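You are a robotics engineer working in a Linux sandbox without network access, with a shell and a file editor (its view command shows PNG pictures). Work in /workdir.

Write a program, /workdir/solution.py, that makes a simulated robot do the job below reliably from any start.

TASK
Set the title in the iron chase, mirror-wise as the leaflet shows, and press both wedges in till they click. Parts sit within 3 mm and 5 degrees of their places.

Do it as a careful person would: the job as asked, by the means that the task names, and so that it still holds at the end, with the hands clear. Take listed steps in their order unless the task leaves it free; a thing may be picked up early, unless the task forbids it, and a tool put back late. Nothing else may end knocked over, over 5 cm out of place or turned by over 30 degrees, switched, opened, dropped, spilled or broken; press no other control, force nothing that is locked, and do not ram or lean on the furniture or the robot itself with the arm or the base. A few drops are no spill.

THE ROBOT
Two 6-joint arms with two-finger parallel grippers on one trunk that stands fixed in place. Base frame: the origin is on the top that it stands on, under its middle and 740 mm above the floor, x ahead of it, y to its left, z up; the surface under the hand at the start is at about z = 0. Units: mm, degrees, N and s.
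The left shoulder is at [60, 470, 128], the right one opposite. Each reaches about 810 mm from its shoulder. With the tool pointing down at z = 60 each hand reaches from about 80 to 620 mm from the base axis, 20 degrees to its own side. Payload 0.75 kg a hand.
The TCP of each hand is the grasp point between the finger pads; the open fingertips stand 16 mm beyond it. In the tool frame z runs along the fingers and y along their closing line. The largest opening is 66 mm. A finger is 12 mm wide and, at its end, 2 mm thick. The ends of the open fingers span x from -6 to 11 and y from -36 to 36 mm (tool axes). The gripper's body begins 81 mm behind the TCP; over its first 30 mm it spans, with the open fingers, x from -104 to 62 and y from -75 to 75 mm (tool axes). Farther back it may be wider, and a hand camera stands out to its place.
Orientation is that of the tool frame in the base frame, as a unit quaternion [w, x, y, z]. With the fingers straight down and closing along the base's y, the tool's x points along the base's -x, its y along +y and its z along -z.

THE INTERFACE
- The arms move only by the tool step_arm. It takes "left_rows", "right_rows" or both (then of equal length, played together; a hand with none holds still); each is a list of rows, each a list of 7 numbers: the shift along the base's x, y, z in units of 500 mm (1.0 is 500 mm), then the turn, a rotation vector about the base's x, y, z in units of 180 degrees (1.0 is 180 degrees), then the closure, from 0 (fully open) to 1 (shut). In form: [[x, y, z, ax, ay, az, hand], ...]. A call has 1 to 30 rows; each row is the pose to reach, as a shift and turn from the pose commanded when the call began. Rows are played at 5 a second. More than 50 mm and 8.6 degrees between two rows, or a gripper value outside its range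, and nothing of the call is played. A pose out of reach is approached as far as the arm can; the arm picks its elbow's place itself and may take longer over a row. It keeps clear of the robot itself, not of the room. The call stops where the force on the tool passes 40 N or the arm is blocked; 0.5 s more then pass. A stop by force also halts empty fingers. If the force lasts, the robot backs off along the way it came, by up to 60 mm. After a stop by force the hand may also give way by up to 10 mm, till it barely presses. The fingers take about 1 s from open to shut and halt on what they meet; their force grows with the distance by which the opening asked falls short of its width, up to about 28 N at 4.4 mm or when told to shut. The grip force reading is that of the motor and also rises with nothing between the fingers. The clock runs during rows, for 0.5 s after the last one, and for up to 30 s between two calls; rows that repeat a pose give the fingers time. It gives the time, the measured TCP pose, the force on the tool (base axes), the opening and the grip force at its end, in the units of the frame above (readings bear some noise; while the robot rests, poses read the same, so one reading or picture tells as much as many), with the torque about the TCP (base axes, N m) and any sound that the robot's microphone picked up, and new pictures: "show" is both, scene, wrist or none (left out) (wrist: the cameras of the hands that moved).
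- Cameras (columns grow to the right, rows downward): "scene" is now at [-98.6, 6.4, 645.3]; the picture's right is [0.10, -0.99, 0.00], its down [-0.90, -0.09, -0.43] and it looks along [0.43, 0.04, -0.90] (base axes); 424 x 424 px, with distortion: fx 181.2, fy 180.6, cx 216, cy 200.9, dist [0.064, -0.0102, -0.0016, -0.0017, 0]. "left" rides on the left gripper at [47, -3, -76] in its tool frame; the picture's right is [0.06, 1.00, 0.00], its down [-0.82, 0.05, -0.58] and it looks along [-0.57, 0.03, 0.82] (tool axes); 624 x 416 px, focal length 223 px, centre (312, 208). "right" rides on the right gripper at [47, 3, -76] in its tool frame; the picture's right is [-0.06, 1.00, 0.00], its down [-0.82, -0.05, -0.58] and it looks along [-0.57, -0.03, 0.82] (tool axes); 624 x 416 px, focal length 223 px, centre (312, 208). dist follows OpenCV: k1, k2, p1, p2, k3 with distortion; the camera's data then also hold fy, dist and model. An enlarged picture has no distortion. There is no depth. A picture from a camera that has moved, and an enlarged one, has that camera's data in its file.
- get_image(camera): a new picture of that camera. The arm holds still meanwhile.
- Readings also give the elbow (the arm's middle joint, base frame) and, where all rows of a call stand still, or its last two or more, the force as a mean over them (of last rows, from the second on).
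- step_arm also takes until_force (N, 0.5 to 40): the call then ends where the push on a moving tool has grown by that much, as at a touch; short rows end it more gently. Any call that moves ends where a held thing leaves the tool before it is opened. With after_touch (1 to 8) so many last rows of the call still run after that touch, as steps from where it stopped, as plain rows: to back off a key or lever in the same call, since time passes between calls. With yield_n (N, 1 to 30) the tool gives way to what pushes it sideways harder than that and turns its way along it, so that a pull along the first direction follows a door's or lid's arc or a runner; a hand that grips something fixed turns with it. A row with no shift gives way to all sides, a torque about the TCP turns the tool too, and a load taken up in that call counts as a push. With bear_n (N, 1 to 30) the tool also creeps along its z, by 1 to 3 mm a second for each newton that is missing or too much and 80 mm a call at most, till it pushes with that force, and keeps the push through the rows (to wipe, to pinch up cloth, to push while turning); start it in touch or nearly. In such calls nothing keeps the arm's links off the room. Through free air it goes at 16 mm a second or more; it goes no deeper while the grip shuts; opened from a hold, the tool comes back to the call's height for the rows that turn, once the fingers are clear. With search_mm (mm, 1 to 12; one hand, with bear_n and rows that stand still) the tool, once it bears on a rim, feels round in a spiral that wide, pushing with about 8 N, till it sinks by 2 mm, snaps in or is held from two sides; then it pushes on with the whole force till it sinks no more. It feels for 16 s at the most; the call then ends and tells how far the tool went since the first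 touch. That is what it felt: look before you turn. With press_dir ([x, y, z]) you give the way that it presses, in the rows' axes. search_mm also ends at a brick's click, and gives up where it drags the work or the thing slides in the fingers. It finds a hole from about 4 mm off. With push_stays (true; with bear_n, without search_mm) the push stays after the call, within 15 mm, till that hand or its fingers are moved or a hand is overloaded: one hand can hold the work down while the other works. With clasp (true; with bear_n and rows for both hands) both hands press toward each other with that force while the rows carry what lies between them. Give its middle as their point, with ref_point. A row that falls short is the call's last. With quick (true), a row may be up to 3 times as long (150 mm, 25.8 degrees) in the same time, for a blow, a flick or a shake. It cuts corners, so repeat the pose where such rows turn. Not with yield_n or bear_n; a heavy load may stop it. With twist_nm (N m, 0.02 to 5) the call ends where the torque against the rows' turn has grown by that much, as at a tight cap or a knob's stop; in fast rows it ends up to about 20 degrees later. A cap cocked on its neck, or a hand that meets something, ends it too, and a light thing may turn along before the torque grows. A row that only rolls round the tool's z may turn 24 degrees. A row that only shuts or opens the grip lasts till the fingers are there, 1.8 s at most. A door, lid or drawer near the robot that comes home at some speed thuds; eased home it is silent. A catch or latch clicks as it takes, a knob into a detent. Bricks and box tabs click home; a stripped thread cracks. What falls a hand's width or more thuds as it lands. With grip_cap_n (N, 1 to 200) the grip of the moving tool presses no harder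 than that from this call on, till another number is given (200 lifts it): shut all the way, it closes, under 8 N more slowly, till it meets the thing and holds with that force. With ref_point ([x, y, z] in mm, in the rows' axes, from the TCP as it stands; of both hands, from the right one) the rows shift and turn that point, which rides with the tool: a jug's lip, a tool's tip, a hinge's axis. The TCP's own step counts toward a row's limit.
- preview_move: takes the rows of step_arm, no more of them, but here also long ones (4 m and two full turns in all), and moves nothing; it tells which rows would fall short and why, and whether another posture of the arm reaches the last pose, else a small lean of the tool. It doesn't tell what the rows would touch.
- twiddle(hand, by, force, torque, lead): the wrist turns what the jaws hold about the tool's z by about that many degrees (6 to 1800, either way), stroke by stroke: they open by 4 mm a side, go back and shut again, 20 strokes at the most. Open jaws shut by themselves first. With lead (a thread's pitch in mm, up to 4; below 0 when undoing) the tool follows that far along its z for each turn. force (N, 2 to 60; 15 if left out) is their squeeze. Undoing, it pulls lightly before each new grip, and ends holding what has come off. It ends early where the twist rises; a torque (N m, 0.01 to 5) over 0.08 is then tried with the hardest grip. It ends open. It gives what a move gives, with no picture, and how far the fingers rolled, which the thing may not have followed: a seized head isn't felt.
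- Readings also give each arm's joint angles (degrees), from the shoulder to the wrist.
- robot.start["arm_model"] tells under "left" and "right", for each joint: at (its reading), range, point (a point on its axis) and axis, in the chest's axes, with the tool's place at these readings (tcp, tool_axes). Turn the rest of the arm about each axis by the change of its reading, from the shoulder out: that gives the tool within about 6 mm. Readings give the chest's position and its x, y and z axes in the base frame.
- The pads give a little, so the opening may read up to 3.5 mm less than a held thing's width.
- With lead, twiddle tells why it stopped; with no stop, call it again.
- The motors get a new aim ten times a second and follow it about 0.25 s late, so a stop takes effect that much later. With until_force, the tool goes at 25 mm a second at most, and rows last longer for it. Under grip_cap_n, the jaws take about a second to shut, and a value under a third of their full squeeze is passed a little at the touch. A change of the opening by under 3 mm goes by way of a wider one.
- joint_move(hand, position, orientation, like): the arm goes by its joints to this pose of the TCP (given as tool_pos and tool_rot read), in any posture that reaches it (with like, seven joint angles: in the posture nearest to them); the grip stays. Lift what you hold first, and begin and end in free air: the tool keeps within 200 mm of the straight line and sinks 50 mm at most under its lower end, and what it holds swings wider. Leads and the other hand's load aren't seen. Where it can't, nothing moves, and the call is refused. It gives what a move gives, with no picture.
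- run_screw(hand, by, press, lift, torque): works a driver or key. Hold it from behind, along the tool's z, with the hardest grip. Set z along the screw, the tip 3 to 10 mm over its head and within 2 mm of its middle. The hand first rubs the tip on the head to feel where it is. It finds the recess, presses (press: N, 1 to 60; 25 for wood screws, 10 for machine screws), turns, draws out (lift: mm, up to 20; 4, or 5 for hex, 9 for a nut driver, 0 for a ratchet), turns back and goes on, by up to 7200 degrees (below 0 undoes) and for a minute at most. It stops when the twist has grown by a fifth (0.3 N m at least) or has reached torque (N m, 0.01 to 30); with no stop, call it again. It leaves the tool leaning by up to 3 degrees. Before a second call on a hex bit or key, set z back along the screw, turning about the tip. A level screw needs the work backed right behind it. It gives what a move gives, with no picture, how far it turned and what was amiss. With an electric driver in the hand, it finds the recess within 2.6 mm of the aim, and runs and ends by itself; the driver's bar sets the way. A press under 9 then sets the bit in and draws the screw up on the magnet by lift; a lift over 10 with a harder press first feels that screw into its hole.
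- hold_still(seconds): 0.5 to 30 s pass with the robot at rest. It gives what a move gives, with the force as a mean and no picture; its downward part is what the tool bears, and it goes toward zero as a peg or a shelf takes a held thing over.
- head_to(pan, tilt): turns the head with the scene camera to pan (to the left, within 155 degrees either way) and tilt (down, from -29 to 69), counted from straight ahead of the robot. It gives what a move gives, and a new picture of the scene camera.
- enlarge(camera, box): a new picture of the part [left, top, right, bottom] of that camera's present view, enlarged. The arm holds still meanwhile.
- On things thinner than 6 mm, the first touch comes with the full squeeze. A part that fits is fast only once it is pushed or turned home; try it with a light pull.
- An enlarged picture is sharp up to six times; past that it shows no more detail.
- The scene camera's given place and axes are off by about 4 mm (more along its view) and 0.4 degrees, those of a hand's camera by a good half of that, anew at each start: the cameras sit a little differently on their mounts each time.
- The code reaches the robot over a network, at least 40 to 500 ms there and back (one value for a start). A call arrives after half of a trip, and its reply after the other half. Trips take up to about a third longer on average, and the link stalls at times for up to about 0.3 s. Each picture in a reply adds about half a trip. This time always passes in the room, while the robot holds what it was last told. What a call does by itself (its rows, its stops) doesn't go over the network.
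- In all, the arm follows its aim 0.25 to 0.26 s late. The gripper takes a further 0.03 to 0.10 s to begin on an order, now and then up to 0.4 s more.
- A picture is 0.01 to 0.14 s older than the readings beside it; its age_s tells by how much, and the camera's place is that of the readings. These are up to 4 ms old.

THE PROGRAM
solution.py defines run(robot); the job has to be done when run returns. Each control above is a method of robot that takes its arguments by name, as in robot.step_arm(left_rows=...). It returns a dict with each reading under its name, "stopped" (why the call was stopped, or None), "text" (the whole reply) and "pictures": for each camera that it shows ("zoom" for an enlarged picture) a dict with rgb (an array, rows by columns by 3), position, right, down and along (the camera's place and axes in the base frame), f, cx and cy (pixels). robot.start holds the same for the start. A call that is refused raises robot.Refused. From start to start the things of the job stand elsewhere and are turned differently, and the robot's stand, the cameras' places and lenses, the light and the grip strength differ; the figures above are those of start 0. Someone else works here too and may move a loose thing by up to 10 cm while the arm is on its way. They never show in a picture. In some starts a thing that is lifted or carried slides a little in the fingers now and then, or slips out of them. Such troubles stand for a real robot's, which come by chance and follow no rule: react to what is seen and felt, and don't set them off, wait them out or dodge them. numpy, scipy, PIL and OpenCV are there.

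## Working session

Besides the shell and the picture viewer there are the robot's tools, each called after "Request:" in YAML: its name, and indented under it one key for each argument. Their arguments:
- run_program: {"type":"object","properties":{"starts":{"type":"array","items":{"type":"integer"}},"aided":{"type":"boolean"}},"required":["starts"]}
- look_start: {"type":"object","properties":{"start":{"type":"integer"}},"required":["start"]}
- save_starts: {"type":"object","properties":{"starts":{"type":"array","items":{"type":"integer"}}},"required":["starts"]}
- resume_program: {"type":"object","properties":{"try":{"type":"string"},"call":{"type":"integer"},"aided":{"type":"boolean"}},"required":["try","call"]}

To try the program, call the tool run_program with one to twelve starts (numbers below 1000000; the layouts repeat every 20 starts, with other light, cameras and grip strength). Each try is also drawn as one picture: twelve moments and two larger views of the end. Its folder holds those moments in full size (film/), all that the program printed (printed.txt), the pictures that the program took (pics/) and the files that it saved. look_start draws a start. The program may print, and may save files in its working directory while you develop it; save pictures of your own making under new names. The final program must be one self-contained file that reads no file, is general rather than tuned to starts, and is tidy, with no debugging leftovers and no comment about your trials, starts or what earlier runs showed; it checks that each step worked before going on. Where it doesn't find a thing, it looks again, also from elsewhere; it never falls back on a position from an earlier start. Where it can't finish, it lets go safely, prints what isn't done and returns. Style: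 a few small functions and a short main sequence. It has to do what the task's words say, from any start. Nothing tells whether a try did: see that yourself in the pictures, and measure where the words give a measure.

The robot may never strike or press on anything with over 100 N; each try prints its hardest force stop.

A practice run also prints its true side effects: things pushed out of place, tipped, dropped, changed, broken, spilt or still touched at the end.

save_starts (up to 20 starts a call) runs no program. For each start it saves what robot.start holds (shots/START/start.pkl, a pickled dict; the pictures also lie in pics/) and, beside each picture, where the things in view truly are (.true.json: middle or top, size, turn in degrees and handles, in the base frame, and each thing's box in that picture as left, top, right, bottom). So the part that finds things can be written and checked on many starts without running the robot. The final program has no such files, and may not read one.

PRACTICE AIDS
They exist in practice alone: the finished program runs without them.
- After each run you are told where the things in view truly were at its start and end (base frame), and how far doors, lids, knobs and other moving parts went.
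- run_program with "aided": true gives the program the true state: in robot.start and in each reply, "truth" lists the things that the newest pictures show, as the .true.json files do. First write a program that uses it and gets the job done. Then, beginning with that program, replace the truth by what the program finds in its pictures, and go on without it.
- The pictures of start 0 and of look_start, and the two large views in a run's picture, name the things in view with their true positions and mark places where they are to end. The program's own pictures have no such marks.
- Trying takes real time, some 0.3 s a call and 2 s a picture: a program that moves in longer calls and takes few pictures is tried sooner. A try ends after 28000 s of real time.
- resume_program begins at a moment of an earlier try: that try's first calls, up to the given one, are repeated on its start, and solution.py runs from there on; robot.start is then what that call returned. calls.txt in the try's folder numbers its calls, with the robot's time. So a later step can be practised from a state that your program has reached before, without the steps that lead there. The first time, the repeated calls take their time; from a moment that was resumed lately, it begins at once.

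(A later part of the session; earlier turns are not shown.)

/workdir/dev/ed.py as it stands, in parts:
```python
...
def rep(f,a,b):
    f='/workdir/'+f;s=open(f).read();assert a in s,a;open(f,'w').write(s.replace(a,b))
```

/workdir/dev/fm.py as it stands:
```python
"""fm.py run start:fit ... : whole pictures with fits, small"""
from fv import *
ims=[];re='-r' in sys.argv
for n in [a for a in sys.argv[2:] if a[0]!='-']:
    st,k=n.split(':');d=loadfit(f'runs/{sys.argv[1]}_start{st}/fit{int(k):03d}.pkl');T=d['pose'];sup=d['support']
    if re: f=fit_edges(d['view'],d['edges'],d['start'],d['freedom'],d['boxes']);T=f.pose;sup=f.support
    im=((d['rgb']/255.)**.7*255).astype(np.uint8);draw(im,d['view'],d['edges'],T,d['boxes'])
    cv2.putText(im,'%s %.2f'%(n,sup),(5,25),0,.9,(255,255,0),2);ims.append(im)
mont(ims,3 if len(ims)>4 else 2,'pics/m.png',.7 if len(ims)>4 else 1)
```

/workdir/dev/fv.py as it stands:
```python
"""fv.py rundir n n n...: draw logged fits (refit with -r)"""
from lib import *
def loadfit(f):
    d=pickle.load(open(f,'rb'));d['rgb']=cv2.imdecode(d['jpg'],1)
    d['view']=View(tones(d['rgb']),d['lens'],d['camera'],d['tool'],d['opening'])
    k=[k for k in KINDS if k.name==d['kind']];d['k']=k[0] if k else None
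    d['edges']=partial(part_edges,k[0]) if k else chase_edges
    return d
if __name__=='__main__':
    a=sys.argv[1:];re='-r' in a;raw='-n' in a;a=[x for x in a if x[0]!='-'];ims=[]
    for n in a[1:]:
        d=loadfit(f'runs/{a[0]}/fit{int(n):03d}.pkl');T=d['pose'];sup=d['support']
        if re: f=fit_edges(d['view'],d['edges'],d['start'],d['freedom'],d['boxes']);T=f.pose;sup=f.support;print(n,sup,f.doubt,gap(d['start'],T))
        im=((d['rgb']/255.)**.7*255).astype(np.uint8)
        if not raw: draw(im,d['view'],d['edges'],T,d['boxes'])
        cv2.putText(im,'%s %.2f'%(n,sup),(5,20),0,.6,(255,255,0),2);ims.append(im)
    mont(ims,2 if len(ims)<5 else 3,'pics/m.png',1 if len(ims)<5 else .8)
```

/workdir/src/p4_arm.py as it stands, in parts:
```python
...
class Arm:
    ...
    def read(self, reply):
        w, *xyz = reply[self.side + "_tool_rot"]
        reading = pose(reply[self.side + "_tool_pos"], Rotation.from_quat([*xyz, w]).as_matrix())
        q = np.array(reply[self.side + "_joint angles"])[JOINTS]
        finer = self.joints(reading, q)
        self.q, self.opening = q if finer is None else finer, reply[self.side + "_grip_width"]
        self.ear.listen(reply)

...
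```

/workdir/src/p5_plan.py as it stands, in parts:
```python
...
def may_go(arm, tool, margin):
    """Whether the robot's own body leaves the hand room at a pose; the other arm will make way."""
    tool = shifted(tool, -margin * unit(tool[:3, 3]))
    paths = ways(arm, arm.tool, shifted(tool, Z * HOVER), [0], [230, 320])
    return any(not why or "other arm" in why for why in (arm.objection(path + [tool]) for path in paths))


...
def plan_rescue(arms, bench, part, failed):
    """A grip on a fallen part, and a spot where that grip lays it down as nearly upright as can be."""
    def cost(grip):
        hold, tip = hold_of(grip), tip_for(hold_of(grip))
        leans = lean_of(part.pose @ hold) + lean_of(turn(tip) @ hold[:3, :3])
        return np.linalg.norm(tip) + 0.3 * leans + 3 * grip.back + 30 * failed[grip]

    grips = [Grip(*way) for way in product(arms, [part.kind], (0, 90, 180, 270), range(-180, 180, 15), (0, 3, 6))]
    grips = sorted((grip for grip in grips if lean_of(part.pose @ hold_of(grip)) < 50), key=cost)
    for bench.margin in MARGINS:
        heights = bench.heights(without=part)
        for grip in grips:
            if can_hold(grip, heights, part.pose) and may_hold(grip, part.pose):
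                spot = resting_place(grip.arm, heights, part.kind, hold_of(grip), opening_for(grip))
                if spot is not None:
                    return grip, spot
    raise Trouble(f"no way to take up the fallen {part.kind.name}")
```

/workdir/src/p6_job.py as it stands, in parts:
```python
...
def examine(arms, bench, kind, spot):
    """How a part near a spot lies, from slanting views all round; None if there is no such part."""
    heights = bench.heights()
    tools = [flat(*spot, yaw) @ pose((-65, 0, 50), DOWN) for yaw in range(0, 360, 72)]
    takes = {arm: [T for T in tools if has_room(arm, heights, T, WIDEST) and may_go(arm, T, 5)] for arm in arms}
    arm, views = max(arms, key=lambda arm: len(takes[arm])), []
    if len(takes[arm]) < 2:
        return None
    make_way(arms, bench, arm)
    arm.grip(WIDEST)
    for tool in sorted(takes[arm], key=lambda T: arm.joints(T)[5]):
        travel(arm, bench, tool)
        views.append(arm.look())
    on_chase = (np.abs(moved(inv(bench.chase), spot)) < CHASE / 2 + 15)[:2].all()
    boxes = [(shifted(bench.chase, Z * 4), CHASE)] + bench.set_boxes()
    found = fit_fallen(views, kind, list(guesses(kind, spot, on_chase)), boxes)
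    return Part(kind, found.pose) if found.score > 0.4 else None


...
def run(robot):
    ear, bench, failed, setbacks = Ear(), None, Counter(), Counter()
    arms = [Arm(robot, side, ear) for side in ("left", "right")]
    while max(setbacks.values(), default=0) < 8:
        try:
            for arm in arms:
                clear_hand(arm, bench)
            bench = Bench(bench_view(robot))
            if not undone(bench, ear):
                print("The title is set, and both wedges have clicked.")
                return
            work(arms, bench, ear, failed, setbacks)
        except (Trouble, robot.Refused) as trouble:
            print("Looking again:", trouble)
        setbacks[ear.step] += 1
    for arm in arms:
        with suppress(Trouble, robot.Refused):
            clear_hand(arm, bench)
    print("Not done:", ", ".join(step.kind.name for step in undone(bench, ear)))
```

```bash
cd /workdir; awk '$1>954 && $1<1010' runs/028_start2/log.txt | cut -c1-190; awk '$1>1598 && $1<1655' runs/028_start2/log.txt | cut -c1-190;  awk '$1>640 && $1<720' runs/028_start2/log.txt | cut -c1-190
```

```text
 954.9   move right n 47 to [104.4   0.1  61. ] miss [ 0.9  0.6 -0.5 -0.1 -0.1 -0.2]  trim [0.04, 0.11] w 66.0
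 954.9 FALLEN 5 letter L views 4 score 0.85 [120.1 -61.5  15.4] top [ 0.7 -0.7 -0. ] true [([123.0, -64.0, 15.0], 90)] cpu 24
 954.9 preview right hand would fall short: row 25 (row 25: the arm would meet the robot's body; short by 26.0 mm and 2.0 degrees; no clear postu
 954.9 preview right hand would fall short: row 26 (row 26: the arm would meet the robot's body; short by 24.0 mm and 2.0 degrees; no clear postu
 954.9 preview right hand would fall short: row 25 (row 25: the arm would meet the robot's body; short by 25.0 mm and 2.0 degrees; no clear postu
 954.9 preview right hand would fall short: row 26 (row 26: the arm would meet the robot's body; short by 26.0 mm and 2.0 degrees; no clear postu
 954.9 PLAN_RESCUE call 330 cpu 1.3 ('right', 90, 45, 0, 'world lean 45', 'margin', 8, array([120., -60.]), 'tilt 0')
 997.0   move right n 49 to [126.6 -68.5  73.5] miss [ 0.2 -0.6 -0.9  0.1 -0.3 -0.1]  trim [0.12, -0.1] w 34.1
 997.0   fit 47 letter L  sup 0.92 doubt [0.2 0.4 0.6] chg [ 0.4  1.9  0.3  0.3 -0.3  0.6]
 999.3   move right n 3 to [126.4 -67.6  50.5] miss [ 0.6 -1.   0.5 -0.1 -0.1  0. ]  trim [0.18, -0.12] w 34.1
1001.1   move right n 3 to [126.4 -67.6  28.5] miss [-0.4 -0.9  1.   0.1  0.2  0.3]  trim [0.22, -0.15] w 34.1
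1001.1   fit 48 letter L  sup 0.81 doubt [0.1 0.1 0.6] chg [ 0.8  0.3  0.3  0.1 -0.2 -0.1]
1005.1   move right n 5 to [126.5 -67.6  73.5] miss [-0.3  1.1  1.4  0.3  0.2  0.2]  trim [0.21, -0.07] w 0.2
1005.1 PRINT Looking again: the letter L is not seen in the fingers
1007.4 REPLY step_arm stopped in row 1 (right hand): the held thing left the tool; the commanded pose is now the measured one {'stopped in row 1 (right hand)': 'the held thing left the tool;
1008.4 PRINT Looking again: the right arm was stopped
1598.3   move right n 37 to [102.3   6.3  61. ] miss [ 0.1  1.   1.7  0.2 -0.2 -0.4]  trim [0.42, 0.09] w 66.0
1598.3 FALLEN 8 rosette views 5 score 0.84 [119.2 -54.9  10.2] top [ 0.7 -0.7 -0. ] true [([123.0, -59.0, 11.0], 90)] cpu 27
1598.3 preview right hand would fall short: row 25 (row 25: the arm would meet the robot's body; short by 25.0 mm and 2.0 degrees; no clear postu
1598.3 preview right hand would fall short: row 26 (row 26: the arm would meet the robot's body; short by 24.0 mm and 2.0 degrees; no clear postu
1598.3 preview right hand would fall short: row 25 (row 25: the arm would meet the robot's body; short by 25.0 mm and 2.0 degrees; no clear postu
1598.3 preview right hand would fall short: row 26 (row 26: the arm would meet the robot's body; short by 25.0 mm and 2.0 degrees; no clear postu
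1598.3 PLAN_RESCUE call 566 cpu 1.4 ('right', 90, 45, 0, 'world lean 46', 'margin', 8, array([120., -60.]), 'tilt 0')
1643.5   move right n 49 to [125.9 -61.9  68.2] miss [-0.4 -1.2  0.1 -0.  -0.4 -0.1]  trim [0.68, -0.16] w 35.0
1643.5   fit 95 rosette  sup 0.91 doubt [0.2 0.5 0.6] chg [ 1.8  1.  -0.3  0.1 -0.3  0.1]
1645.9   move right n 3 to [126.2 -61.4  45.1] miss [-0.6 -1.1 -0.4 -0.1 -0.1  0.5]  trim [0.68, -0.15] w 35.0
1647.7   move right n 3 to [126.2 -61.4  23.1] miss [ 0.6 -0.3  0.  -0.2 -0.1 -0.2]  trim [0.71, -0.16] w 35.0
1647.7   fit 96 rosette  sup 0.77 doubt [0.1 0.2 0.6] chg [ 0.4  0.4  0.3  0.1 -0.1 -0.1]
1652.2 REPLY step_arm stopped in row 6 (right hand): the held thing left the tool; the commanded pose is now the measured one {'stopped in row 6 (right hand)': 'the held thing left the tool;
1653.2 PRINT Looking again: the right arm was stopped
 641.7   move left n 5 to [224.6 -12.9  86.3] miss [ 0.5 -0.1 -4.3  0.3  0.   0.1]  trim [-0.1, -0.38] w 20.5
 641.7   fit 41 letter L held sup 1.00 doubt [0.1 0.7 0.3] chg [0.1 0.4 0.5 2.8 1.9 0.1]
 641.7 PICK call 238 cpu 3.0 ('held', array([ 0.3, -0.4, -2.2, -0. , -3.1, -0. ]), 'err', array([ 0.3, -0.2,  0.4, -2.5,  0.5,  1.5]))
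 656.7   move left n 54 to [158.9 -59.6  67.2] miss [ 0.1  0.9 -0.6  0.2 -0.5 -0.4]  trim [-0.1, -0.33] w 20.0
 656.7   fit 42 letter L held sup 1.00 doubt [0.2 0.8 0.4] chg [ 0.2 -0.1 -0.4 -0.1  1.2 -0. ]
 659.2   move left n 4 to [131.8 -59.5  52.8] miss [ 0.3  1.5 -4.1  0.5  0.1 -0.2]  trim [-0.28, -0.35] w 20.0
 661.2   move left n 4 to [131.8 -59.5  17.8] miss [ 1.1  0.3  6.9 -0.2 -0.1 -0.1] touch trim [-0.28, -0.35] w 20.0
 664.7   move left n 4 to [132.5 -58.7  55.3] miss [-0.6  0.1  0.5 -0.1  0.1  0.1]  trim [-0.2, -0.49] w 29.3
 667.6   move left n 2 to [132.3 -59.4  75. ] miss [-0.4 -0.1  0.3 -0.2  0.1 -0.1]  trim [-0.19, -0.51] w 38.0
 677.8   move left n 35 to [270. 440. 240.] miss [-0.5  0.8  3.8 -0.2 -0.9  0.4]  trim [0.29, -0.34] w 38.0
 707.7   move right n 41 to [172.3 -21.7  61. ] miss [ 4.1  0.3 -3.9 -0.2 -0.  -0.5]  trim [0.17, 0.06] w 66.0
 712.7   move right n 15 to [172.3 -98.2  61. ] miss [-0.   0.6 -1.2 -0.2 -0.1  0.3]  trim [-0.02, 0.16] w 66.0
 717.8   move right n 15 to [  99.7 -121.8   61. ] miss [ 1.3  0.1  0.5  0.1  0.3 -0.2]  trim [0.01, 0.17] w 66.0
 717.8 preview right hand would fall short: row 19 (row 19: the arm would meet the robot's body; short by 4.0 mm and 0.0 degrees; no clear postur
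 717.8 preview right hand would fall short: row 21 (row 21: the arm would meet the robot's body; short by 5.0 mm and 0.0 degrees; no clear postur
 717.8 preview right hand would fall short: row 16 (row 16: the arm would meet the robot's body; short by 5.0 mm and 0.0 degrees; no clear postur
 717.8 preview right hand would fall short: row 23 (row 23: the arm would meet the robot's body; short by 4.0 mm and 0.0 degrees; no clear postur
 717.8 preview right hand would fall short: row 21 (row 21: the arm would meet the robot's body; short by 4.0 mm and 0.0 degrees; no clear postur
 717.8 preview right hand would fall short: row 23 (row 23: the arm would meet the robot's body; short by 5.0 mm and 0.0 degrees; no clear postur
 717.8 preview right hand would fall short: row 18 (row 18: the arm would meet the robot's body; short by 5.0 mm and 0.0 degrees; no clear postur
 717.8 preview right hand would fall short: row 25 (row 25: the arm would meet the robot's body; short by 5.0 mm and 0.0 degrees; no clear postur
 717.8 preview right hand would fall short: row 17 (row 17: the arm would meet the robot's body; short by 4.0 mm and 0.0 degrees; no clear postur
 717.8 preview right hand would fall short: row 18 (row 18: the arm would meet the robot's body; short by 4.0 mm and 0.0 degrees; no clear postur
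 717.8 preview right hand would fall short: row 20 (row 20: the arm would meet the robot's body; short by 4.0 mm and 0.0 degrees; no clear postur
 717.8 preview right hand would fall short: row 18 (row 18: the arm would meet the robot's body; short by 4.0 mm and 0.0 degrees; no clear postur
 717.8 preview right hand would fall short: row 21 (row 21: the arm would meet the robot's body; short by 5.0 mm and 0.0 degrees; no clear postur
 717.8 preview right hand would fall short: row 20 (row 20: the arm would meet the robot's body; short by 4.0 mm and 0.0 degrees; no clear postur
 717.8 preview right hand would fall short: row 19 (row 19: the arm would meet the robot's body; short by 4.0 mm and 0.0 degrees; no clear postur
 717.8 preview right hand would fall short: row 22 (row 22: the arm would meet the robot's body; short by 4.0 mm and 0.0 degrees; no clear postur
 717.8 preview right hand would fall short: row 18 (row 18: the arm would meet the robot's body; short by 4.0 mm and 0.0 degrees; no clear postur
 717.8 preview right hand would fall short: row 19 (row 19: the arm would meet the robot's body; short by 4.0 mm and 0.0 degrees; no clear postur
 717.8 preview right hand would fall short: row 20 (row 20: the arm would meet the robot's body; short by 4.0 mm and 0.0 degrees; no clear postur
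 717.8 preview right hand would fall short: row 21 (row 21: the arm would meet the robot's body; short by 6.0 mm and 0.0 degrees; no clear postur
 717.8 preview right hand would fall short: row 22 (row 22: the arm would meet the robot's body; short by 4.0 mm and 0.0 degrees; no clear postur
 717.8 preview right hand would fall short: row 20 (row 20: the arm would meet the robot's body; short by 4.0 mm and 0.0 degrees; no clear postur
 717.8 preview right hand would fall short: row 22 (row 22: the arm would meet the robot's body; short by 4.0 mm and 0.0 degrees; no clear postur
 717.8 preview right hand would fall short: row 24 (row 24: the arm would meet the robot's body; short by 4.0 mm and 0.0 degrees; no clear postur
 717.8 preview right hand would fall short: row 19 (row 19: the arm would meet the robot's body; short by 5.0 mm and 0.0 degrees; no clear postur
 717.8 preview right hand would fall short: row 26 (row 26: the arm would meet the robot's body; short by 6.0 mm and 0.0 degrees; no clear postur
 717.8 preview right hand would fall short: row 17 (row 17: the arm would meet the robot's body; short by 5.0 mm and 0.0 degrees; no clear postur
 717.8 preview right hand would fall short: row 18 (row 18: the arm would meet the robot's body; short by 5.0 mm and 0.0 degrees; no clear postur
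 717.8 preview right hand would fall short: row 16 (row 16: the arm would meet the robot's body; short by 5.0 mm and 0.0 degrees; no clear postur
 717.8 preview right hand would fall short: row 19 (row 19: the arm would meet the robot's body; short by 4.0 mm and 0.0 degrees; no clear postur
 717.8 preview right hand would fall short: row 16 (row 16: the arm would meet the robot's body; short by 5.0 mm and 0.0 degrees; no clear postur
 717.8 preview right hand would fall short: row 22 (row 22: the arm would meet the robot's body; short by 5.0 mm and 0.0 degrees; no clear postur
 717.8 preview right hand would fall short: row 19 (row 19: the arm would meet the robot's body; short by 4.0 mm and 0.0 degrees; no clear postur
 717.8 preview right hand would fall short: row 23 (row 23: the arm would meet the robot's body; short by 5.0 mm and 0.0 degrees; no clear postur
 717.8 preview right hand would fall short: row 17 (row 17: the arm would meet the robot's body; short by 5.0 mm and 0.0 degrees; no clear postur
 717.8 preview right hand would fall short: row 22 (row 22: the arm would meet the robot's body; short by 5.0 mm and 0.0 degrees; no clear postur
 717.8 preview right hand would fall short: row 20 (row 20: the arm would meet the robot's body; short by 4.0 mm and 0.0 degrees; no clear postur
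 717.8 preview right hand would fall short: row 24 (row 24: the arm would meet the robot's body; short by 5.0 mm and 0.0 degrees; no clear postur
 717.8 preview right hand would fall short: row 28, 29 (row 28: the arm would meet the robot's body; short by 5.0 mm and 0.0 degrees; no clear po
 717.8 preview right hand would fall short: row 19 (row 19: the arm would meet the robot's body; short by 5.0 mm and 0.0 degrees; no clear postur
 717.8 preview right hand would fall short: row 20 (row 20: the arm would meet the robot's body; short by 4.0 mm and 0.0 degrees; no clear postur
 717.8 preview right hand would fall short: row 21 (row 21: the arm would meet the robot's body; short by 5.0 mm and 0.0 degrees; no clear postur
 717.8 preview right hand would fall short: row 18 (row 18: the arm would meet the robot's body; short by 5.0 mm and 0.0 degrees; no clear postur
 717.8 preview right hand would fall short: row 23 (row 23: the arm would meet the robot's body; short by 5.0 mm and 0.0 degrees; no clear postur
 717.8 preview right hand would fall short: row 24 (row 24: the arm would meet the robot's body; short by 5.0 mm and 0.0 degrees; no clear postur
 717.8 preview right hand would fall short: row 21 (row 21: the arm would meet the robot's body; short by 5.0 mm and 0.0 degrees; no clear postur
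 717.8 preview right hand would fall short: row 18 (row 18: the arm would meet the robot's body; short by 5.0 mm and 0.0 degrees; no clear postur
 717.8 preview right hand would fall short: row 19 (row 19: the arm would meet the robot's body; short by 5.0 mm and 0.0 degrees; no clear postur
 717.8 preview right hand would fall short: row 17 (row 17: the arm would meet the robot's body; short by 5.0 mm and 0.0 degrees; no clear postur
 717.8 preview right hand would fall short: row 20 (row 20: the arm would meet the robot's body; short by 6.0 mm and 0.0 degrees; no clear postur
 717.8 preview right hand would fall short: row 17 (row 17: the arm would meet the robot's body; short by 4.0 mm and 0.0 degrees; no clear postur
 717.8 preview right hand would fall short: row 23 (row 23: the arm would meet the robot's body; short by 5.0 mm and 0.0 degrees; no clear postur
 717.8 preview right hand would fall short: row 20 (row 20: the arm would meet the robot's body; short by 5.0 mm and 0.0 degrees; no clear postur
 717.8 preview right hand would fall short: row 24 (row 24: the arm would meet the robot's body; short by 4.0 mm and 0.0 degrees; no clear postur
 717.8 preview right hand would fall short: row 18 (row 18: the arm would meet the robot's body; short by 5.0 mm and 0.0 degrees; no clear postur
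 717.8 preview right hand would fall short: row 23 (row 23: the arm would meet the robot's body; short by 5.0 mm and 0.0 degrees; no clear postur
 717.8 preview right hand would fall short: row 21 (row 21: the arm would meet the robot's body; short by 6.0 mm and 0.0 degrees; no clear postur
 717.8 preview right hand would fall short: row 25 (row 25: the arm would meet the robot's body; short by 6.0 mm and 0.0 degrees; no clear postur
 717.8 preview right hand would fall short: row 16 (row 16: the arm would meet the robot's body; short by 6.0 mm and 0.0 degrees; no clear postur
 717.8 preview right hand would fall short: row 20 (row 20: the arm would meet the robot's body; short by 6.0 mm and 0.0 degrees; no clear postur
 717.8 preview right hand would fall short: row 21 (row 21: the arm would meet the robot's body; short by 4.0 mm and 0.0 degrees; no clear postur
 717.8 preview right hand would fall short: row 22 (row 22: the arm would meet the robot's body; short by 5.0 mm and 0.0 degrees; no clear postur
 717.8 preview right hand would fall short: row 19 (row 19: the arm would meet the robot's body; short by 6.0 mm and 0.0 degrees; no clear postur
 717.8 preview right hand would fall short: row 24 (row 24: the arm would meet the robot's body; short by 4.0 mm and 0.0 degrees; no clear postur
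 717.8 preview right hand would fall short: row 25 (row 25: the arm would meet the robot's body; short by 6.0 mm and 0.0 degrees; no clear postur
 717.8 preview right hand would fall short: row 22 (row 22: the arm would meet the robot's body; short by 5.0 mm and 0.0 degrees; no clear postur
 717.8 PRINT Looking again: no clear way for the right arm
```

```bash
cd /workdir; python3 dev/fm.py 028 2:47 2:48 2:95 2:96 2:49 2:50; awk '$1>1076 && $1<1135' runs/028_start2/log.txt | grep -v preview | cut -c1-170
```

```text
1113.4   move right n 17 to [130.5 -81.   68.8] miss [-2.2 -1.  -3.  -0.2 -0.2  0.6]  trim [-0.18, -0.07] w 34.0
1113.4   fit 49 letter L  sup 0.98 doubt [0.1 0.8 0.2] chg [0.2 2.2 3.5 0.1 0.5 0.1]
1115.7   move right n 2 to [131.2 -80.4  46. ] miss [ 0.6 -1.   1.5  0.  -0.3  0.2]  trim [-0.08, -0.09] w 34.0
1117.5   move right n 3 to [131.2 -80.4  24. ] miss [ 1.  -0.9 -0.2 -0.1 -0.3 -0.2]  trim [-0.01, -0.15] w 34.0
1117.5   fit 50 letter L  sup 0.94 doubt [0.1 0.4 0.2] chg [ 0.5  0.1 -0.7 -0.2  0.1 -0.2]
1121.8   move right n 5 to [131.4 -80.3  68.9] miss [ 0.9  0.1  0.5 -0.  -0.2  0.2]  trim [-0.02, -0.05] w 20.2
1121.8   fit 51 letter L held sup 0.96 doubt [0.2 0.5 0.2] chg [ 0.2 -0.   0.5 -0.2 -0.2  0. ]
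1121.8 PICK call 376 cpu 1.1 ('held', array([ 0.7,  0.1,  0.4, -0. , -0.1, -0. ]), 'err', array([-0.8,  0.1, -0.1,  2.2,  1.2, -1.3]))
```

View /workdir/pics/m.png

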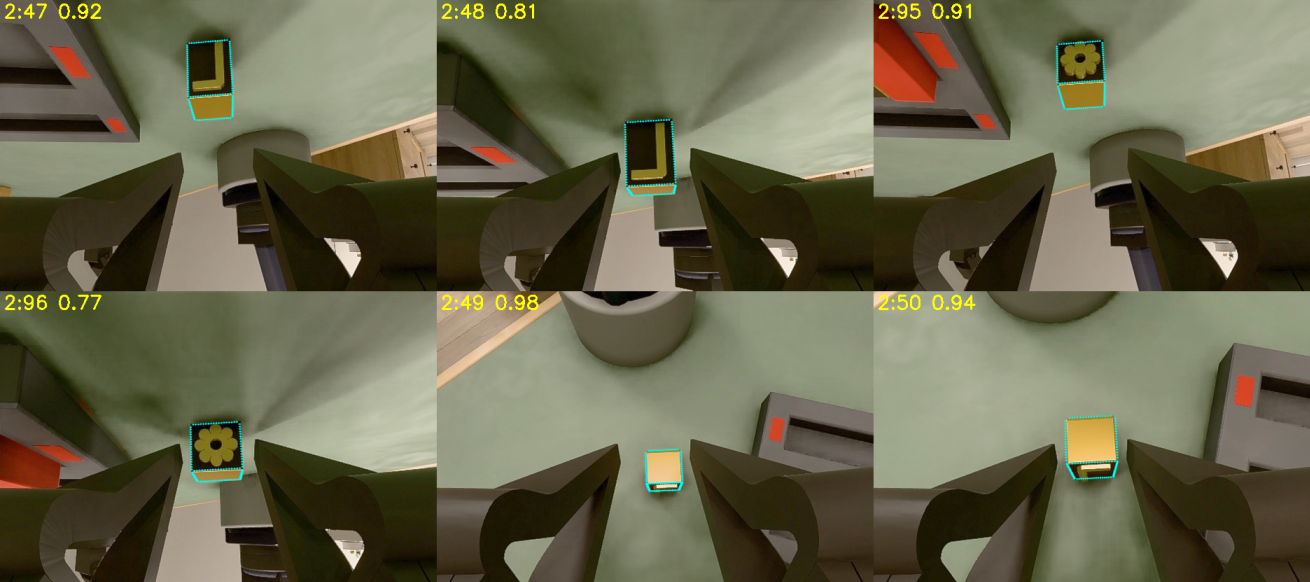

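```bash
cd /workdir; ls runs/028_start2 | grep -v "^fit" | tr '\n' ' '; ls runs/028_start2/film | head -20; ls runs | tail -5; du -sh runs; df -h . | tail -1; cat runs/028_start2/printed.txt | head -3
```

```text
calls.txt fallen1.pkl fallen10.pkl fallen2.pkl fallen3.pkl fallen4.pkl fallen5.pkl fallen6.pkl fallen7.pkl fallen8.pkl fallen9.pkl film film.png log.txt moves.pkl pics printed.txt solution.py survey0.pkl survey1.pkl survey10.pkl survey11.pkl survey12.pkl survey13.pkl survey14.pkl survey15.pkl survey2.pkl survey3.pkl survey4.pkl survey5.pkl survey6.pkl survey7.pkl survey8.pkl survey9.pkl 00_0s.png
01_63s.png
02_144s.png
03_240s.png
04_490s.png
05_718s.png
06_953s.png
07_1133s.png
08_1484s.png
09_1758s.png
10_2138s.png
11_2155s.png
027_start59
027_start72
027_start74
028_start2
028_start7
3.8G	runs
/dev/vda        252G  5.2G   76G   7% /
Looking again: dropped on purpose: letter U
Looking again: the letter U is not where it was
Looking again: dropped on purpose: letter L
```

```bash
cd /workdir; cat > /tmp/e.py <<'EOF'
exec(open('dev/ed.py').read())
rep('src/p5_plan.py','range(-180, 180, 15), (0, 3, 6))','range(-180, 180, 15), (-4, 0, 3, 6))')
rep('src/p6_job.py','may_go(arm, T, 5)] for arm in arms}','may_go(arm, T, 15)] for arm in arms}')
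rep('src/p6_job.py','default=0) < 8:','default=0) < 12:')
EOF
python3 /tmp/e.py; ./build.sh; cp -r src src_029
```

```text
1501 solution.py
```

Request:
run_program:
  starts: [100,101,103,104,105,106,108,109,110,111]
  aided: true

```text
start 100: the program ran to its end; ended at 572 s after 511 calls; force stops 0; side effects: none; picture: runs/029_start100/film.png
truly, at the start (base frame, mm): iron chase middle [301.0, 1.0, 9.0], turned -178.0 degrees; letter m type middle [206.0, -116.0, 12.0], turned 74.0 degrees; letter u type middle [103.0, 127.0, 12.0], turned -96.0 degrees; letter b type middle [405.0, -217.0, 12.0], turned -53.0 degrees; letter l type middle [172.0, 89.0, 12.0], turned -72.0 degrees; letter a type middle [311.0, 399.0, 12.0], turned -150.0 degrees; rosette type middle [148.0, 17.0, 12.0], turned -90.0 degrees; wooden spacer middle [321.0, 187.0, 10.0], turned -51.0 degrees; wooden spacer middle [284.0, -178.0, 10.0], turned -70.0 degrees; red wedge middle [291.0, 125.0, 11.0], turned 5.0 degrees; orange wedge middle [464.0, 316.0, 11.0], turned 173.0 degrees; title leaflet middle [476.0, 41.0, 147.0], turned -90.0 degrees; green handle middle [375.0, -275.0, 45.0], turned -90.0 degrees; red handle middle [305.0, -275.0, 45.0], turned -90.0 degrees; blue handle middle [235.0, -275.0, 45.0], turned -90.0 degrees; white handle middle [335.0, -340.0, 45.0], turned -90.0 degrees
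truly, at the end (base frame, mm): iron chase middle [301.0, 1.0, 9.0], turned -178.0 degrees; letter m type middle [359.0, -21.0, 20.0], turned -178.0 degrees; letter u type middle [332.0, -22.0, 20.0], turned -178.0 degrees; letter b type middle [308.0, -23.0, 20.0], turned -177.0 degrees; letter l type middle [286.0, -24.0, 20.0], turned -177.0 degrees; letter a type middle [260.0, -25.0, 20.0], turned -177.0 degrees; rosette type middle [309.0, 29.0, 20.0], turned 92.0 degrees; wooden spacer middle [346.0, 30.0, 18.0], turned 2.0 degrees; wooden spacer middle [272.0, 28.0, 18.0], turned 2.0 degrees; red wedge middle [238.0, -26.0, 19.0], turned -178.0 degrees; orange wedge middle [236.0, 26.0, 19.0], turned -177.0 degrees; yellow handle middle [235.0, -340.0, 45.0], turned -90.0 degrees; white handle middle [335.0, -340.0, 45.0], turned -90.0 degrees; iron tool stand middle [310.0, -520.0, 17.0], turned -90.0 degrees; ferrule middle [225.0, -465.0, 7.0], turned -90.0 degrees; ferrule middle [225.0, -410.0, 7.0], turned -90.0 degrees
Looking again: the letter B is not seen in the fingers
The title is set, and both wedges have clicked.
VERDICT ok, worst 1.6 mm

start 101: the program ran to its end; ended at 638 s after 548 calls; force stops 0; side effects: none; picture: runs/029_start101/film.png
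truly, at the start (base frame, mm): iron chase middle [218.0, -41.0, 9.0], turned 1.0 degrees; letter m type middle [397.0, -263.0, 12.0], turned 84.0 degrees; letter u type middle [114.0, 239.0, 12.0], turned 91.0 degrees; letter b type middle [414.0, -208.0, 12.0], turned -17.0 degrees; letter l type middle [290.0, 320.0, 12.0], turned -150.0 degrees; letter a type middle [131.0, 151.0, 12.0], turned -157.0 degrees; rosette type middle [259.0, -180.0, 12.0], turned -176.0 degrees; wooden spacer middle [317.0, 72.0, 10.0], turned 86.0 degrees; wooden spacer middle [55.0, -231.0, 10.0], turned -82.0 degrees; red wedge middle [325.0, -166.0, 11.0], turned -162.0 degrees; orange wedge middle [250.0, 177.0, 11.0], turned 132.0 degrees; title leaflet middle [445.0, 70.0, 147.0], turned -91.0 degrees; green handle middle [375.0, -325.0, 45.0], turned -90.0 degrees; red handle middle [305.0, -325.0, 45.0], turned -90.0 degrees; blue handle middle [235.0, -325.0, 45.0], turned -90.0 degrees; white handle middle [335.0, -390.0, 45.0], turned -90.0 degrees
truly, at the end (base frame, mm): iron chase middle [218.0, -41.0, 9.0], turned 1.0 degrees; letter m type middle [160.0, -18.0, 20.0], turned 1.0 degrees; letter u type middle [187.0, -18.0, 20.0], turned 1.0 degrees; letter b type middle [211.0, -18.0, 20.0], turned 1.0 degrees; letter l type middle [234.0, -17.0, 20.0], turned 1.0 degrees; letter a type middle [260.0, -17.0, 20.0], turned 1.0 degrees; rosette type middle [210.0, -69.0, 20.0], turned -179.0 degrees; wooden spacer middle [247.0, -69.0, 18.0], turned 1.0 degrees; wooden spacer middle [173.0, -69.0, 18.0], turned -180.0 degrees; red wedge middle [281.0, -17.0, 19.0], turned -179.0 degrees; orange wedge middle [282.0, -69.0, 19.0], turned 1.0 degrees; yellow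 handle middle [235.0, -390.0, 45.0], turned -90.0 degrees; white handle middle [335.0, -390.0, 45.0], turned -90.0 degrees; red handle middle [305.0, -325.0, 45.0], turned -90.0 degrees; blue handle middle [235.0, -325.0, 45.0], turned -90.0 degrees; ferrule middle [225.0, -460.0, 7.0], turned -90.0 degrees
Not done: orange wedge
VERDICT ok, worst 1.6 mm

start 103: the program ran to its end; ended at 477 s after 462 calls; force stops 0; side effects: none; picture: runs/029_start103/film.png
truly, at the start (base frame, mm): iron chase middle [311.0, 13.0, 9.0], turned 96.0 degrees; letter m type middle [132.0, -142.0, 12.0], turned 107.0 degrees; letter u type middle [266.0, 266.0, 12.0], turned 156.0 degrees; letter b type middle [130.0, -278.0, 12.0], turned -94.0 degrees; letter l type middle [46.0, 209.0, 12.0], turned -103.0 degrees; letter a type middle [174.0, -38.0, 12.0], turned -105.0 degrees; rosette type middle [375.0, -279.0, 12.0], turned 61.0 degrees; wooden spacer middle [246.0, 202.0, 10.0], turned -134.0 degrees; wooden spacer middle [212.0, -144.0, 10.0], turned -43.0 degrees; red wedge middle [78.0, -213.0, 11.0], turned 147.0 degrees; orange wedge middle [223.0, 98.0, 11.0], turned -179.0 degrees; title leaflet middle [488.0, 26.0, 147.0], turned -90.0 degrees; green handle middle [375.0, -325.0, 45.0], turned -90.0 degrees; red handle middle [305.0, -325.0, 45.0], turned -90.0 degrees; blue handle middle [235.0, -325.0, 45.0], turned -90.0 degrees; white handle middle [335.0, -390.0, 45.0], turned -90.0 degrees
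truly, at the end (base frame, mm): iron chase middle [311.0, 13.0, 9.0], turned 96.0 degrees; letter m type middle [293.0, -47.0, 20.0], turned 96.0 degrees; letter u type middle [290.0, -20.0, 20.0], turned 96.0 degrees; letter b type middle [288.0, 4.0, 20.0], turned 96.0 degrees; letter l type middle [285.0, 26.0, 20.0], turned 96.0 degrees; letter a type middle [282.0, 50.0, 20.0], turned 97.0 degrees; rosette type middle [340.0, 7.0, 20.0], turned -84.0 degrees; wooden spacer middle [344.0, -30.0, 18.0], turned 96.0 degrees; wooden spacer middle [335.0, 44.0, 18.0], turned 97.0 degrees; red wedge middle [280.0, 73.0, 19.0], turned 97.0 degrees; orange wedge middle [332.0, 79.0, 19.0], turned 97.0 degrees; yellow handle middle [235.0, -390.0, 45.0], turned -90.0 degrees; white handle middle [335.0, -390.0, 45.0], turned -90.0 degrees; red handle middle [305.0, -325.0, 45.0], turned -90.0 degrees; blue handle middle [235.0, -325.0, 45.0], turned -90.0 degrees; ferrule middle [225.0, -460.0, 7.0], turned -90.0 degrees
The title is set, and both wedges have clicked.
VERDICT ok, worst 2.1 mm

start 104: the program ran to its end; ended at 568 s after 461 calls; force stops 0; side effects: none; picture: runs/029_start104/film.png
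truly, at the start (base frame, mm): iron chase middle [190.0, -28.0, 9.0], turned 129.0 degrees; letter m type middle [34.0, -178.0, 12.0], turned 163.0 degrees; letter u type middle [215.0, 139.0, 12.0], turned 109.0 degrees; letter b type middle [337.0, -150.0, 12.0], turned -42.0 degrees; letter l type middle [301.0, 205.0, 12.0], turned -120.0 degrees; letter a type middle [151.0, 196.0, 12.0], turned -136.0 degrees; rosette type middle [300.0, -264.0, 12.0], turned -27.0 degrees; wooden spacer middle [351.0, 10.0, 10.0], turned 39.0 degrees; wooden spacer middle [133.0, -232.0, 10.0], turned -165.0 degrees; red wedge middle [350.0, -68.0, 11.0], turned -48.0 degrees; orange wedge middle [357.0, 121.0, 11.0], turned 51.0 degrees; title leaflet middle [476.0, 5.0, 147.0], turned -90.0 degrees; red handle middle [305.0, -325.0, 45.0], turned -90.0 degrees; green handle middle [375.0, -325.0, 45.0], turned -90.0 degrees; blue handle middle [235.0, -325.0, 45.0], turned -90.0 degrees; white handle middle [335.0, -390.0, 45.0], turned -90.0 degrees
truly, at the end (base frame, mm): iron chase middle [190.0, -28.0, 9.0], turned 129.0 degrees; letter m type middle [207.0, -88.0, 20.0], turned 129.0 degrees; letter u type middle [191.0, -67.0, 20.0], turned 129.0 degrees; letter b type middle [176.0, -48.0, 20.0], turned 129.0 degrees; letter l type middle [162.0, -31.0, 20.0], turned 129.0 degrees; letter a type middle [146.0, -13.0, 20.0], turned 129.0 degrees; rosette type middle [217.0, -18.0, 20.0], turned 39.0 degrees; wooden spacer middle [194.0, 11.0, 18.0], turned -51.0 degrees; wooden spacer middle [241.0, -46.0, 18.0], turned -51.0 degrees; red wedge middle [132.0, 6.0, 19.0], turned -51.0 degrees; orange wedge middle [172.0, 39.0, 19.0], turned -51.0 degrees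; yellow handle middle [235.0, -390.0, 45.0], turned -90.0 degrees; white handle middle [335.0, -390.0, 45.0], turned -90.0 degrees; blue handle middle [235.0, -325.0, 45.0], turned -90.0 degrees; ferrule middle [225.0, -460.0, 7.0], turned -90.0 degrees; red handle middle [305.0, -325.0, 45.0], turned -90.0 degrees
The title is set, and both wedges have clicked.
VERDICT ok, worst 2.4 mm

start 105: the program ran to its end; ended at 542 s after 544 calls; force stops 0; side effects: none; picture: runs/029_start105/film.png
truly, at the start (base frame, mm): iron chase middle [308.0, -10.0, 9.0], turned -90.0 degrees; letter m type middle [288.0, -251.0, 12.0], turned -78.0 degrees; letter u type middle [349.0, 189.0, 12.0], turned 176.0 degrees; letter b type middle [185.0, -241.0, 12.0], turned -99.0 degrees; letter l type middle [335.0, 341.0, 12.0], turned 15.0 degrees; letter a type middle [260.0, 142.0, 12.0], turned -71.0 degrees; rosette type middle [280.0, -173.0, 12.0], turned -24.0 degrees; wooden spacer middle [251.0, 302.0, 10.0], turned -17.0 degrees; wooden spacer middle [130.0, -96.0, 10.0], turned -51.0 degrees; red wedge middle [351.0, -158.0, 11.0], turned -43.0 degrees; orange wedge middle [219.0, -27.0, 11.0], turned -60.0 degrees; title leaflet middle [482.0, 0.0, 147.0], turned -90.0 degrees; red handle middle [305.0, -325.0, 45.0], turned -90.0 degrees; green handle middle [375.0, -325.0, 45.0], turned -90.0 degrees; blue handle middle [235.0, -325.0, 45.0], turned -90.0 degrees; white handle middle [335.0, -390.0, 45.0], turned -90.0 degrees
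truly, at the end (base frame, mm): iron chase middle [308.0, -10.0, 9.0], turned -90.0 degrees; letter m type middle [332.0, 48.0, 20.0], turned -90.0 degrees; letter u type middle [332.0, 21.0, 20.0], turned -90.0 degrees; letter b type middle [333.0, -3.0, 20.0], turned -90.0 degrees; letter l type middle [332.0, -25.0, 20.0], turned -90.0 degrees; letter a type middle [332.0, -51.0, 20.0], turned -90.0 degrees; rosette type middle [281.0, -1.0, 20.0], turned 0.0 degrees; wooden spacer middle [280.0, 36.0, 18.0], turned -90.0 degrees; wooden spacer middle [281.0, -38.0, 18.0], turned -90.0 degrees; red wedge middle [332.0, -73.0, 19.0], turned -90.0 degrees; orange wedge middle [280.0, -73.0, 19.0], turned -90.0 degrees; yellow handle middle [235.0, -390.0, 45.0], turned -90.0 degrees; white handle middle [335.0, -390.0, 45.0], turned -90.0 degrees; red handle middle [305.0, -325.0, 45.0], turned -90.0 degrees; blue handle middle [235.0, -325.0, 45.0], turned -90.0 degrees; ferrule middle [225.0, -460.0, 7.0], turned -90.0 degrees
Looking again: the letter L is not where it was
The title is set, and both wedges have clicked.
VERDICT ok, worst 2.4 mm

start 106: the program ran to its end; ended at 486 s after 484 calls; force stops 0; side effects: none; picture: runs/029_start106/film.png
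truly, at the start (base frame, mm): iron chase middle [295.0, 0.0, 9.0], turned -90.0 degrees; letter m type middle [167.0, 14.0, 12.0], turned -156.0 degrees; letter u type middle [471.0, 328.0, 12.0], turned -33.0 degrees; letter b type middle [334.0, -269.0, 12.0], turned -121.0 degrees; letter l type middle [379.0, -73.0, 12.0], turned -164.0 degrees; letter a type middle [344.0, 136.0, 12.0], turned -86.0 degrees; rosette type middle [278.0, -160.0, 12.0], turned 145.0 degrees; wooden spacer middle [230.0, 179.0, 10.0], turned 82.0 degrees; wooden spacer middle [55.0, -218.0, 10.0], turned -45.0 degrees; red wedge middle [130.0, 90.0, 11.0], turned -12.0 degrees; orange wedge middle [62.0, 81.0, 11.0], turned -41.0 degrees; title leaflet middle [482.0, 0.0, 147.0], turned -90.0 degrees; red handle middle [305.0, -325.0, 45.0], turned -90.0 degrees; green handle middle [375.0, -325.0, 45.0], turned -90.0 degrees; blue handle middle [235.0, -325.0, 45.0], turned -90.0 degrees; white handle middle [335.0, -390.0, 45.0], turned -90.0 degrees
truly, at the end (base frame, mm): iron chase middle [295.0, 0.0, 9.0], turned -90.0 degrees; letter m type middle [319.0, 57.0, 20.0], turned -90.0 degrees; letter u type middle [319.0, 30.0, 20.0], turned -90.0 degrees; letter b type middle [319.0, 6.0, 20.0], turned -90.0 degrees; letter l type middle [320.0, -16.0, 20.0], turned -90.0 degrees; letter a type middle [319.0, -42.0, 20.0], turned -90.0 degrees; rosette type middle [267.0, 9.0, 20.0], turned -180.0 degrees; wooden spacer middle [267.0, 46.0, 18.0], turned 90.0 degrees; wooden spacer middle [267.0, -28.0, 18.0], turned -90.0 degrees; red wedge middle [319.0, -64.0, 19.0], turned 90.0 degrees; orange wedge middle [267.0, -64.0, 19.0], turned -90.0 degrees; yellow handle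 middle [235.0, -390.0, 45.0], turned -90.0 degrees; white handle middle [335.0, -390.0, 45.0], turned -90.0 degrees; red handle middle [305.0, -325.0, 45.0], turned -90.0 degrees; blue handle middle [235.0, -325.0, 45.0], turned -90.0 degrees; ferrule middle [225.0, -460.0, 7.0], turned -90.0 degrees
The title is set, and both wedges have clicked.
VERDICT ok, worst 1.7 mm

start 108: the program ran to its end; ended at 661 s after 467 calls; force stops 0; side effects: none; picture: runs/029_start108/film.png
truly, at the start (base frame, mm): iron chase middle [121.0, 118.0, 9.0], turned 98.0 degrees; letter m type middle [356.0, 7.0, 12.0], turned 147.0 degrees; letter u type middle [210.0, -14.0, 12.0], turned -105.0 degrees; letter b type middle [380.0, 198.0, 12.0], turned 62.0 degrees; letter l type middle [361.0, 317.0, 12.0], turned -41.0 degrees; letter a type middle [258.0, 351.0, 12.0], turned -38.0 degrees; rosette type middle [101.0, -155.0, 12.0], turned 21.0 degrees; wooden spacer middle [377.0, 126.0, 10.0], turned -147.0 degrees; wooden spacer middle [270.0, 103.0, 10.0], turned 24.0 degrees; red wedge middle [310.0, -40.0, 11.0], turned -100.0 degrees; orange wedge middle [242.0, 177.0, 11.0], turned -136.0 degrees; tool leaflet middle [484.0, -470.0, 148.0], turned -90.0 degrees; iron tool stand middle [310.0, -470.0, 17.0], turned -90.0 degrees; white handle middle [335.0, -290.0, 45.0], turned -90.0 degrees; ferrule middle [225.0, -470.0, 7.0], turned -90.0 degrees; star head middle [343.0, -670.0, 34.0], turned -90.0 degrees
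truly, at the end (base frame, mm): iron chase middle [121.0, 118.0, 9.0], turned 98.0 degrees; letter m type middle [105.0, 58.0, 20.0], turned 98.0 degrees; letter u type middle [102.0, 85.0, 20.0], turned 98.0 degrees; letter b type middle [98.0, 108.0, 20.0], turned 98.0 degrees; letter l type middle [95.0, 130.0, 20.0], turned 98.0 degrees; letter a type middle [92.0, 154.0, 20.0], turned 98.0 degrees; rosette type middle [150.0, 113.0, 20.0], turned 98.0 degrees; wooden spacer middle [155.0, 76.0, 18.0], turned -82.0 degrees; wooden spacer middle [145.0, 150.0, 18.0], turned -82.0 degrees; red wedge middle [88.0, 178.0, 19.0], turned -82.0 degrees; orange wedge middle [140.0, 185.0, 19.0], turned 98.0 degrees; iron tool stand middle [310.0, -470.0, 17.0], turned -90.0 degrees; tool leaflet middle [482.0, -470.0, 147.0], turned -90.0 degrees; ferrule middle [225.0, -415.0, 7.0], turned -90.0 degrees; ferrule middle [225.0, -470.0, 7.0], turned -90.0 degrees; ferrule middle [225.0, -360.0, 7.0], turned -90.0 degrees
Looking again: the left arm was stopped
The title is set, and both wedges have clicked.
VERDICT ok, worst 2.0 mm

start 109: the program ran to its end; ended at 753 s after 606 calls; force stops 1, the hardest at 53 N; side effects: none; picture: runs/029_start109/film.png
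truly, at the start (base frame, mm): iron chase middle [263.0, 34.0, 9.0], turned 161.0 degrees; letter m type middle [449.0, -307.0, 12.0], turned -68.0 degrees; letter u type middle [380.0, 173.0, 12.0], turned 174.0 degrees; letter b type middle [319.0, -121.0, 12.0], turned 22.0 degrees; letter l type middle [160.0, 197.0, 12.0], turned 15.0 degrees; letter a type middle [381.0, 248.0, 12.0], turned -171.0 degrees; rosette type middle [364.0, -183.0, 12.0], turned 57.0 degrees; wooden spacer middle [288.0, 227.0, 10.0], turned 108.0 degrees; wooden spacer middle [76.0, -14.0, 10.0], turned -85.0 degrees; red wedge middle [223.0, -91.0, 11.0], turned 48.0 degrees; orange wedge middle [131.0, 321.0, 11.0], turned -137.0 degrees; title leaflet middle [482.0, -29.0, 147.0], turned -90.0 degrees; green handle middle [375.0, -325.0, 45.0], turned -90.0 degrees; red handle middle [305.0, -325.0, 45.0], turned -90.0 degrees; blue handle middle [235.0, -325.0, 45.0], turned -90.0 degrees; white handle middle [335.0, -390.0, 45.0], turned -90.0 degrees
truly, at the end (base frame, mm): iron chase middle [263.0, 34.0, 9.0], turned 161.0 degrees; letter m type middle [309.0, -7.0, 20.0], turned 161.0 degrees; letter u type middle [284.0, 1.0, 20.0], turned 161.0 degrees; letter b type middle [261.0, 9.0, 20.0], turned 161.0 degrees; letter l type middle [240.0, 16.0, 20.0], turned 161.0 degrees; letter a type middle [217.0, 25.0, 20.0], turned 161.0 degrees; rosette type middle [281.0, 58.0, 20.0], turned 71.0 degrees; wooden spacer middle [246.0, 70.0, 18.0], turned 161.0 degrees; wooden spacer middle [316.0, 46.0, 18.0], turned -19.0 degrees; red wedge middle [195.0, 33.0, 19.0], turned 161.0 degrees; orange wedge middle [212.0, 82.0, 19.0], turned -19.0 degrees; yellow handle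 middle [235.0, -390.0, 45.0], turned -90.0 degrees; white handle middle [335.0, -390.0, 45.0], turned -90.0 degrees; red handle middle [305.0, -325.0, 45.0], turned -90.0 degrees; blue handle middle [235.0, -325.0, 45.0], turned -90.0 degrees; ferrule middle [225.0, -460.0, 7.0], turned -90.0 degrees
Looking again: the right arm was stopped
The title is set, and both wedges have clicked.
VERDICT ok, worst 1.6 mm

start 110: the program ran to its end; ended at 520 s after 482 calls; force stops 0; side effects: none; picture: runs/029_start110/film.png
truly, at the start (base frame, mm): iron chase middle [228.0, 22.0, 9.0], turned -172.0 degrees; letter m type middle [90.0, 82.0, 12.0], turned -105.0 degrees; letter u type middle [264.0, 134.0, 12.0], turned -162.0 degrees; letter b type middle [203.0, 163.0, 12.0], turned -180.0 degrees; letter l type middle [121.0, 230.0, 12.0], turned 103.0 degrees; letter a type middle [103.0, -141.0, 12.0], turned -19.0 degrees; rosette type middle [204.0, -132.0, 12.0], turned 157.0 degrees; wooden spacer middle [159.0, 341.0, 10.0], turned 164.0 degrees; wooden spacer middle [288.0, -189.0, 10.0], turned 81.0 degrees; red wedge middle [118.0, -217.0, 11.0], turned -121.0 degrees; orange wedge middle [241.0, 196.0, 11.0], turned -12.0 degrees; title leaflet middle [416.0, 28.0, 147.0], turned -94.0 degrees; green handle middle [325.0, -275.0, 45.0], turned -90.0 degrees; red handle middle [255.0, -275.0, 45.0], turned -90.0 degrees; blue handle middle [185.0, -275.0, 45.0], turned -90.0 degrees; white handle middle [285.0, -340.0, 45.0], turned -90.0 degrees
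truly, at the end (base frame, mm): iron chase middle [228.0, 22.0, 9.0], turned -172.0 degrees; letter m type middle [288.0, 6.0, 20.0], turned -172.0 degrees; letter u type middle [262.0, 3.0, 20.0], turned -172.0 degrees; letter b type middle [238.0, -1.0, 20.0], turned -172.0 degrees; letter l type middle [216.0, -4.0, 20.0], turned -172.0 degrees; letter a type middle [192.0, -7.0, 20.0], turned -172.0 degrees; rosette type middle [233.0, 51.0, 20.0], turned 8.0 degrees; wooden spacer middle [197.0, 46.0, 18.0], turned -172.0 degrees; wooden spacer middle [270.0, 57.0, 18.0], turned 8.0 degrees; red wedge middle [169.0, -10.0, 19.0], turned 8.0 degrees; orange wedge middle [162.0, 41.0, 19.0], turned 8.0 degrees; tool leaflet middle [431.0, -520.0, 147.0], turned -90.0 degrees; white handle middle [285.0, -340.0, 45.0], turned -90.0 degrees; iron tool stand middle [260.0, -520.0, 17.0], turned -90.0 degrees; yellow handle middle [185.0, -340.0, 45.0], turned -90.0 degrees; ferrule middle [175.0, -465.0, 7.0], turned -90.0 degrees
Looking again: the rosette is not where it was
The title is set, and both wedges have clicked.
VERDICT ok, worst 2.0 mm

start 111: the program ran to its end; ended at 612 s after 464 calls; force stops 0; side effects: none; picture: runs/029_start111/film.png
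truly, at the start (base frame, mm): iron chase middle [307.0, 164.0, 9.0], turned -71.0 degrees; letter m type middle [289.0, -4.0, 12.0], turned 128.0 degrees; letter u type middle [358.0, 322.0, 12.0], turned -148.0 degrees; letter b type middle [203.0, -107.0, 12.0], turned 91.0 degrees; letter l type middle [174.0, 185.0, 12.0], turned 173.0 degrees; letter a type middle [234.0, 308.0, 12.0], turned 164.0 degrees; rosette type middle [309.0, -169.0, 12.0], turned 25.0 degrees; wooden spacer middle [258.0, 360.0, 10.0], turned -177.0 degrees; wooden spacer middle [155.0, -22.0, 10.0], turned -169.0 degrees; red wedge middle [140.0, 67.0, 11.0], turned -131.0 degrees; orange wedge middle [211.0, 30.0, 11.0], turned -15.0 degrees; tool leaflet middle [483.0, -520.0, 148.0], turned -90.0 degrees; iron tool stand middle [310.0, -520.0, 17.0], turned -90.0 degrees; white handle middle [335.0, -340.0, 45.0], turned -90.0 degrees; green handle middle [375.0, -275.0, 45.0], turned -90.0 degrees; ferrule middle [225.0, -465.0, 7.0], turned -90.0 degrees
truly, at the end (base frame, mm): iron chase middle [307.0, 164.0, 9.0], turned -71.0 degrees; letter m type middle [312.0, 226.0, 20.0], turned -71.0 degrees; letter u type middle [320.0, 200.0, 20.0], turned -71.0 degrees; letter b type middle [328.0, 178.0, 20.0], turned -71.0 degrees; letter l type middle [335.0, 157.0, 20.0], turned -71.0 degrees; letter a type middle [343.0, 133.0, 20.0], turned -71.0 degrees; rosette type middle [278.0, 163.0, 20.0], turned -71.0 degrees; wooden spacer middle [290.0, 128.0, 18.0], turned 109.0 degrees; wooden spacer middle [266.0, 198.0, 18.0], turned 109.0 degrees; red wedge middle [350.0, 111.0, 19.0], turned -71.0 degrees; orange wedge middle [301.0, 95.0, 19.0], turned -71.0 degrees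; yellow handle middle [235.0, -340.0, 45.0], turned -90.0 degrees; white handle middle [335.0, -340.0, 45.0], turned -90.0 degrees; ferrule middle [225.0, -410.0, 7.0], turned -90.0 degrees; ferrule middle [225.0, -465.0, 7.0], turned -90.0 degrees; iron tool stand middle [310.0, -520.0, 17.0], turned -90.0 degrees
The title is set, and both wedges have clicked.
VERDICT ok, worst 1.7 mm
```

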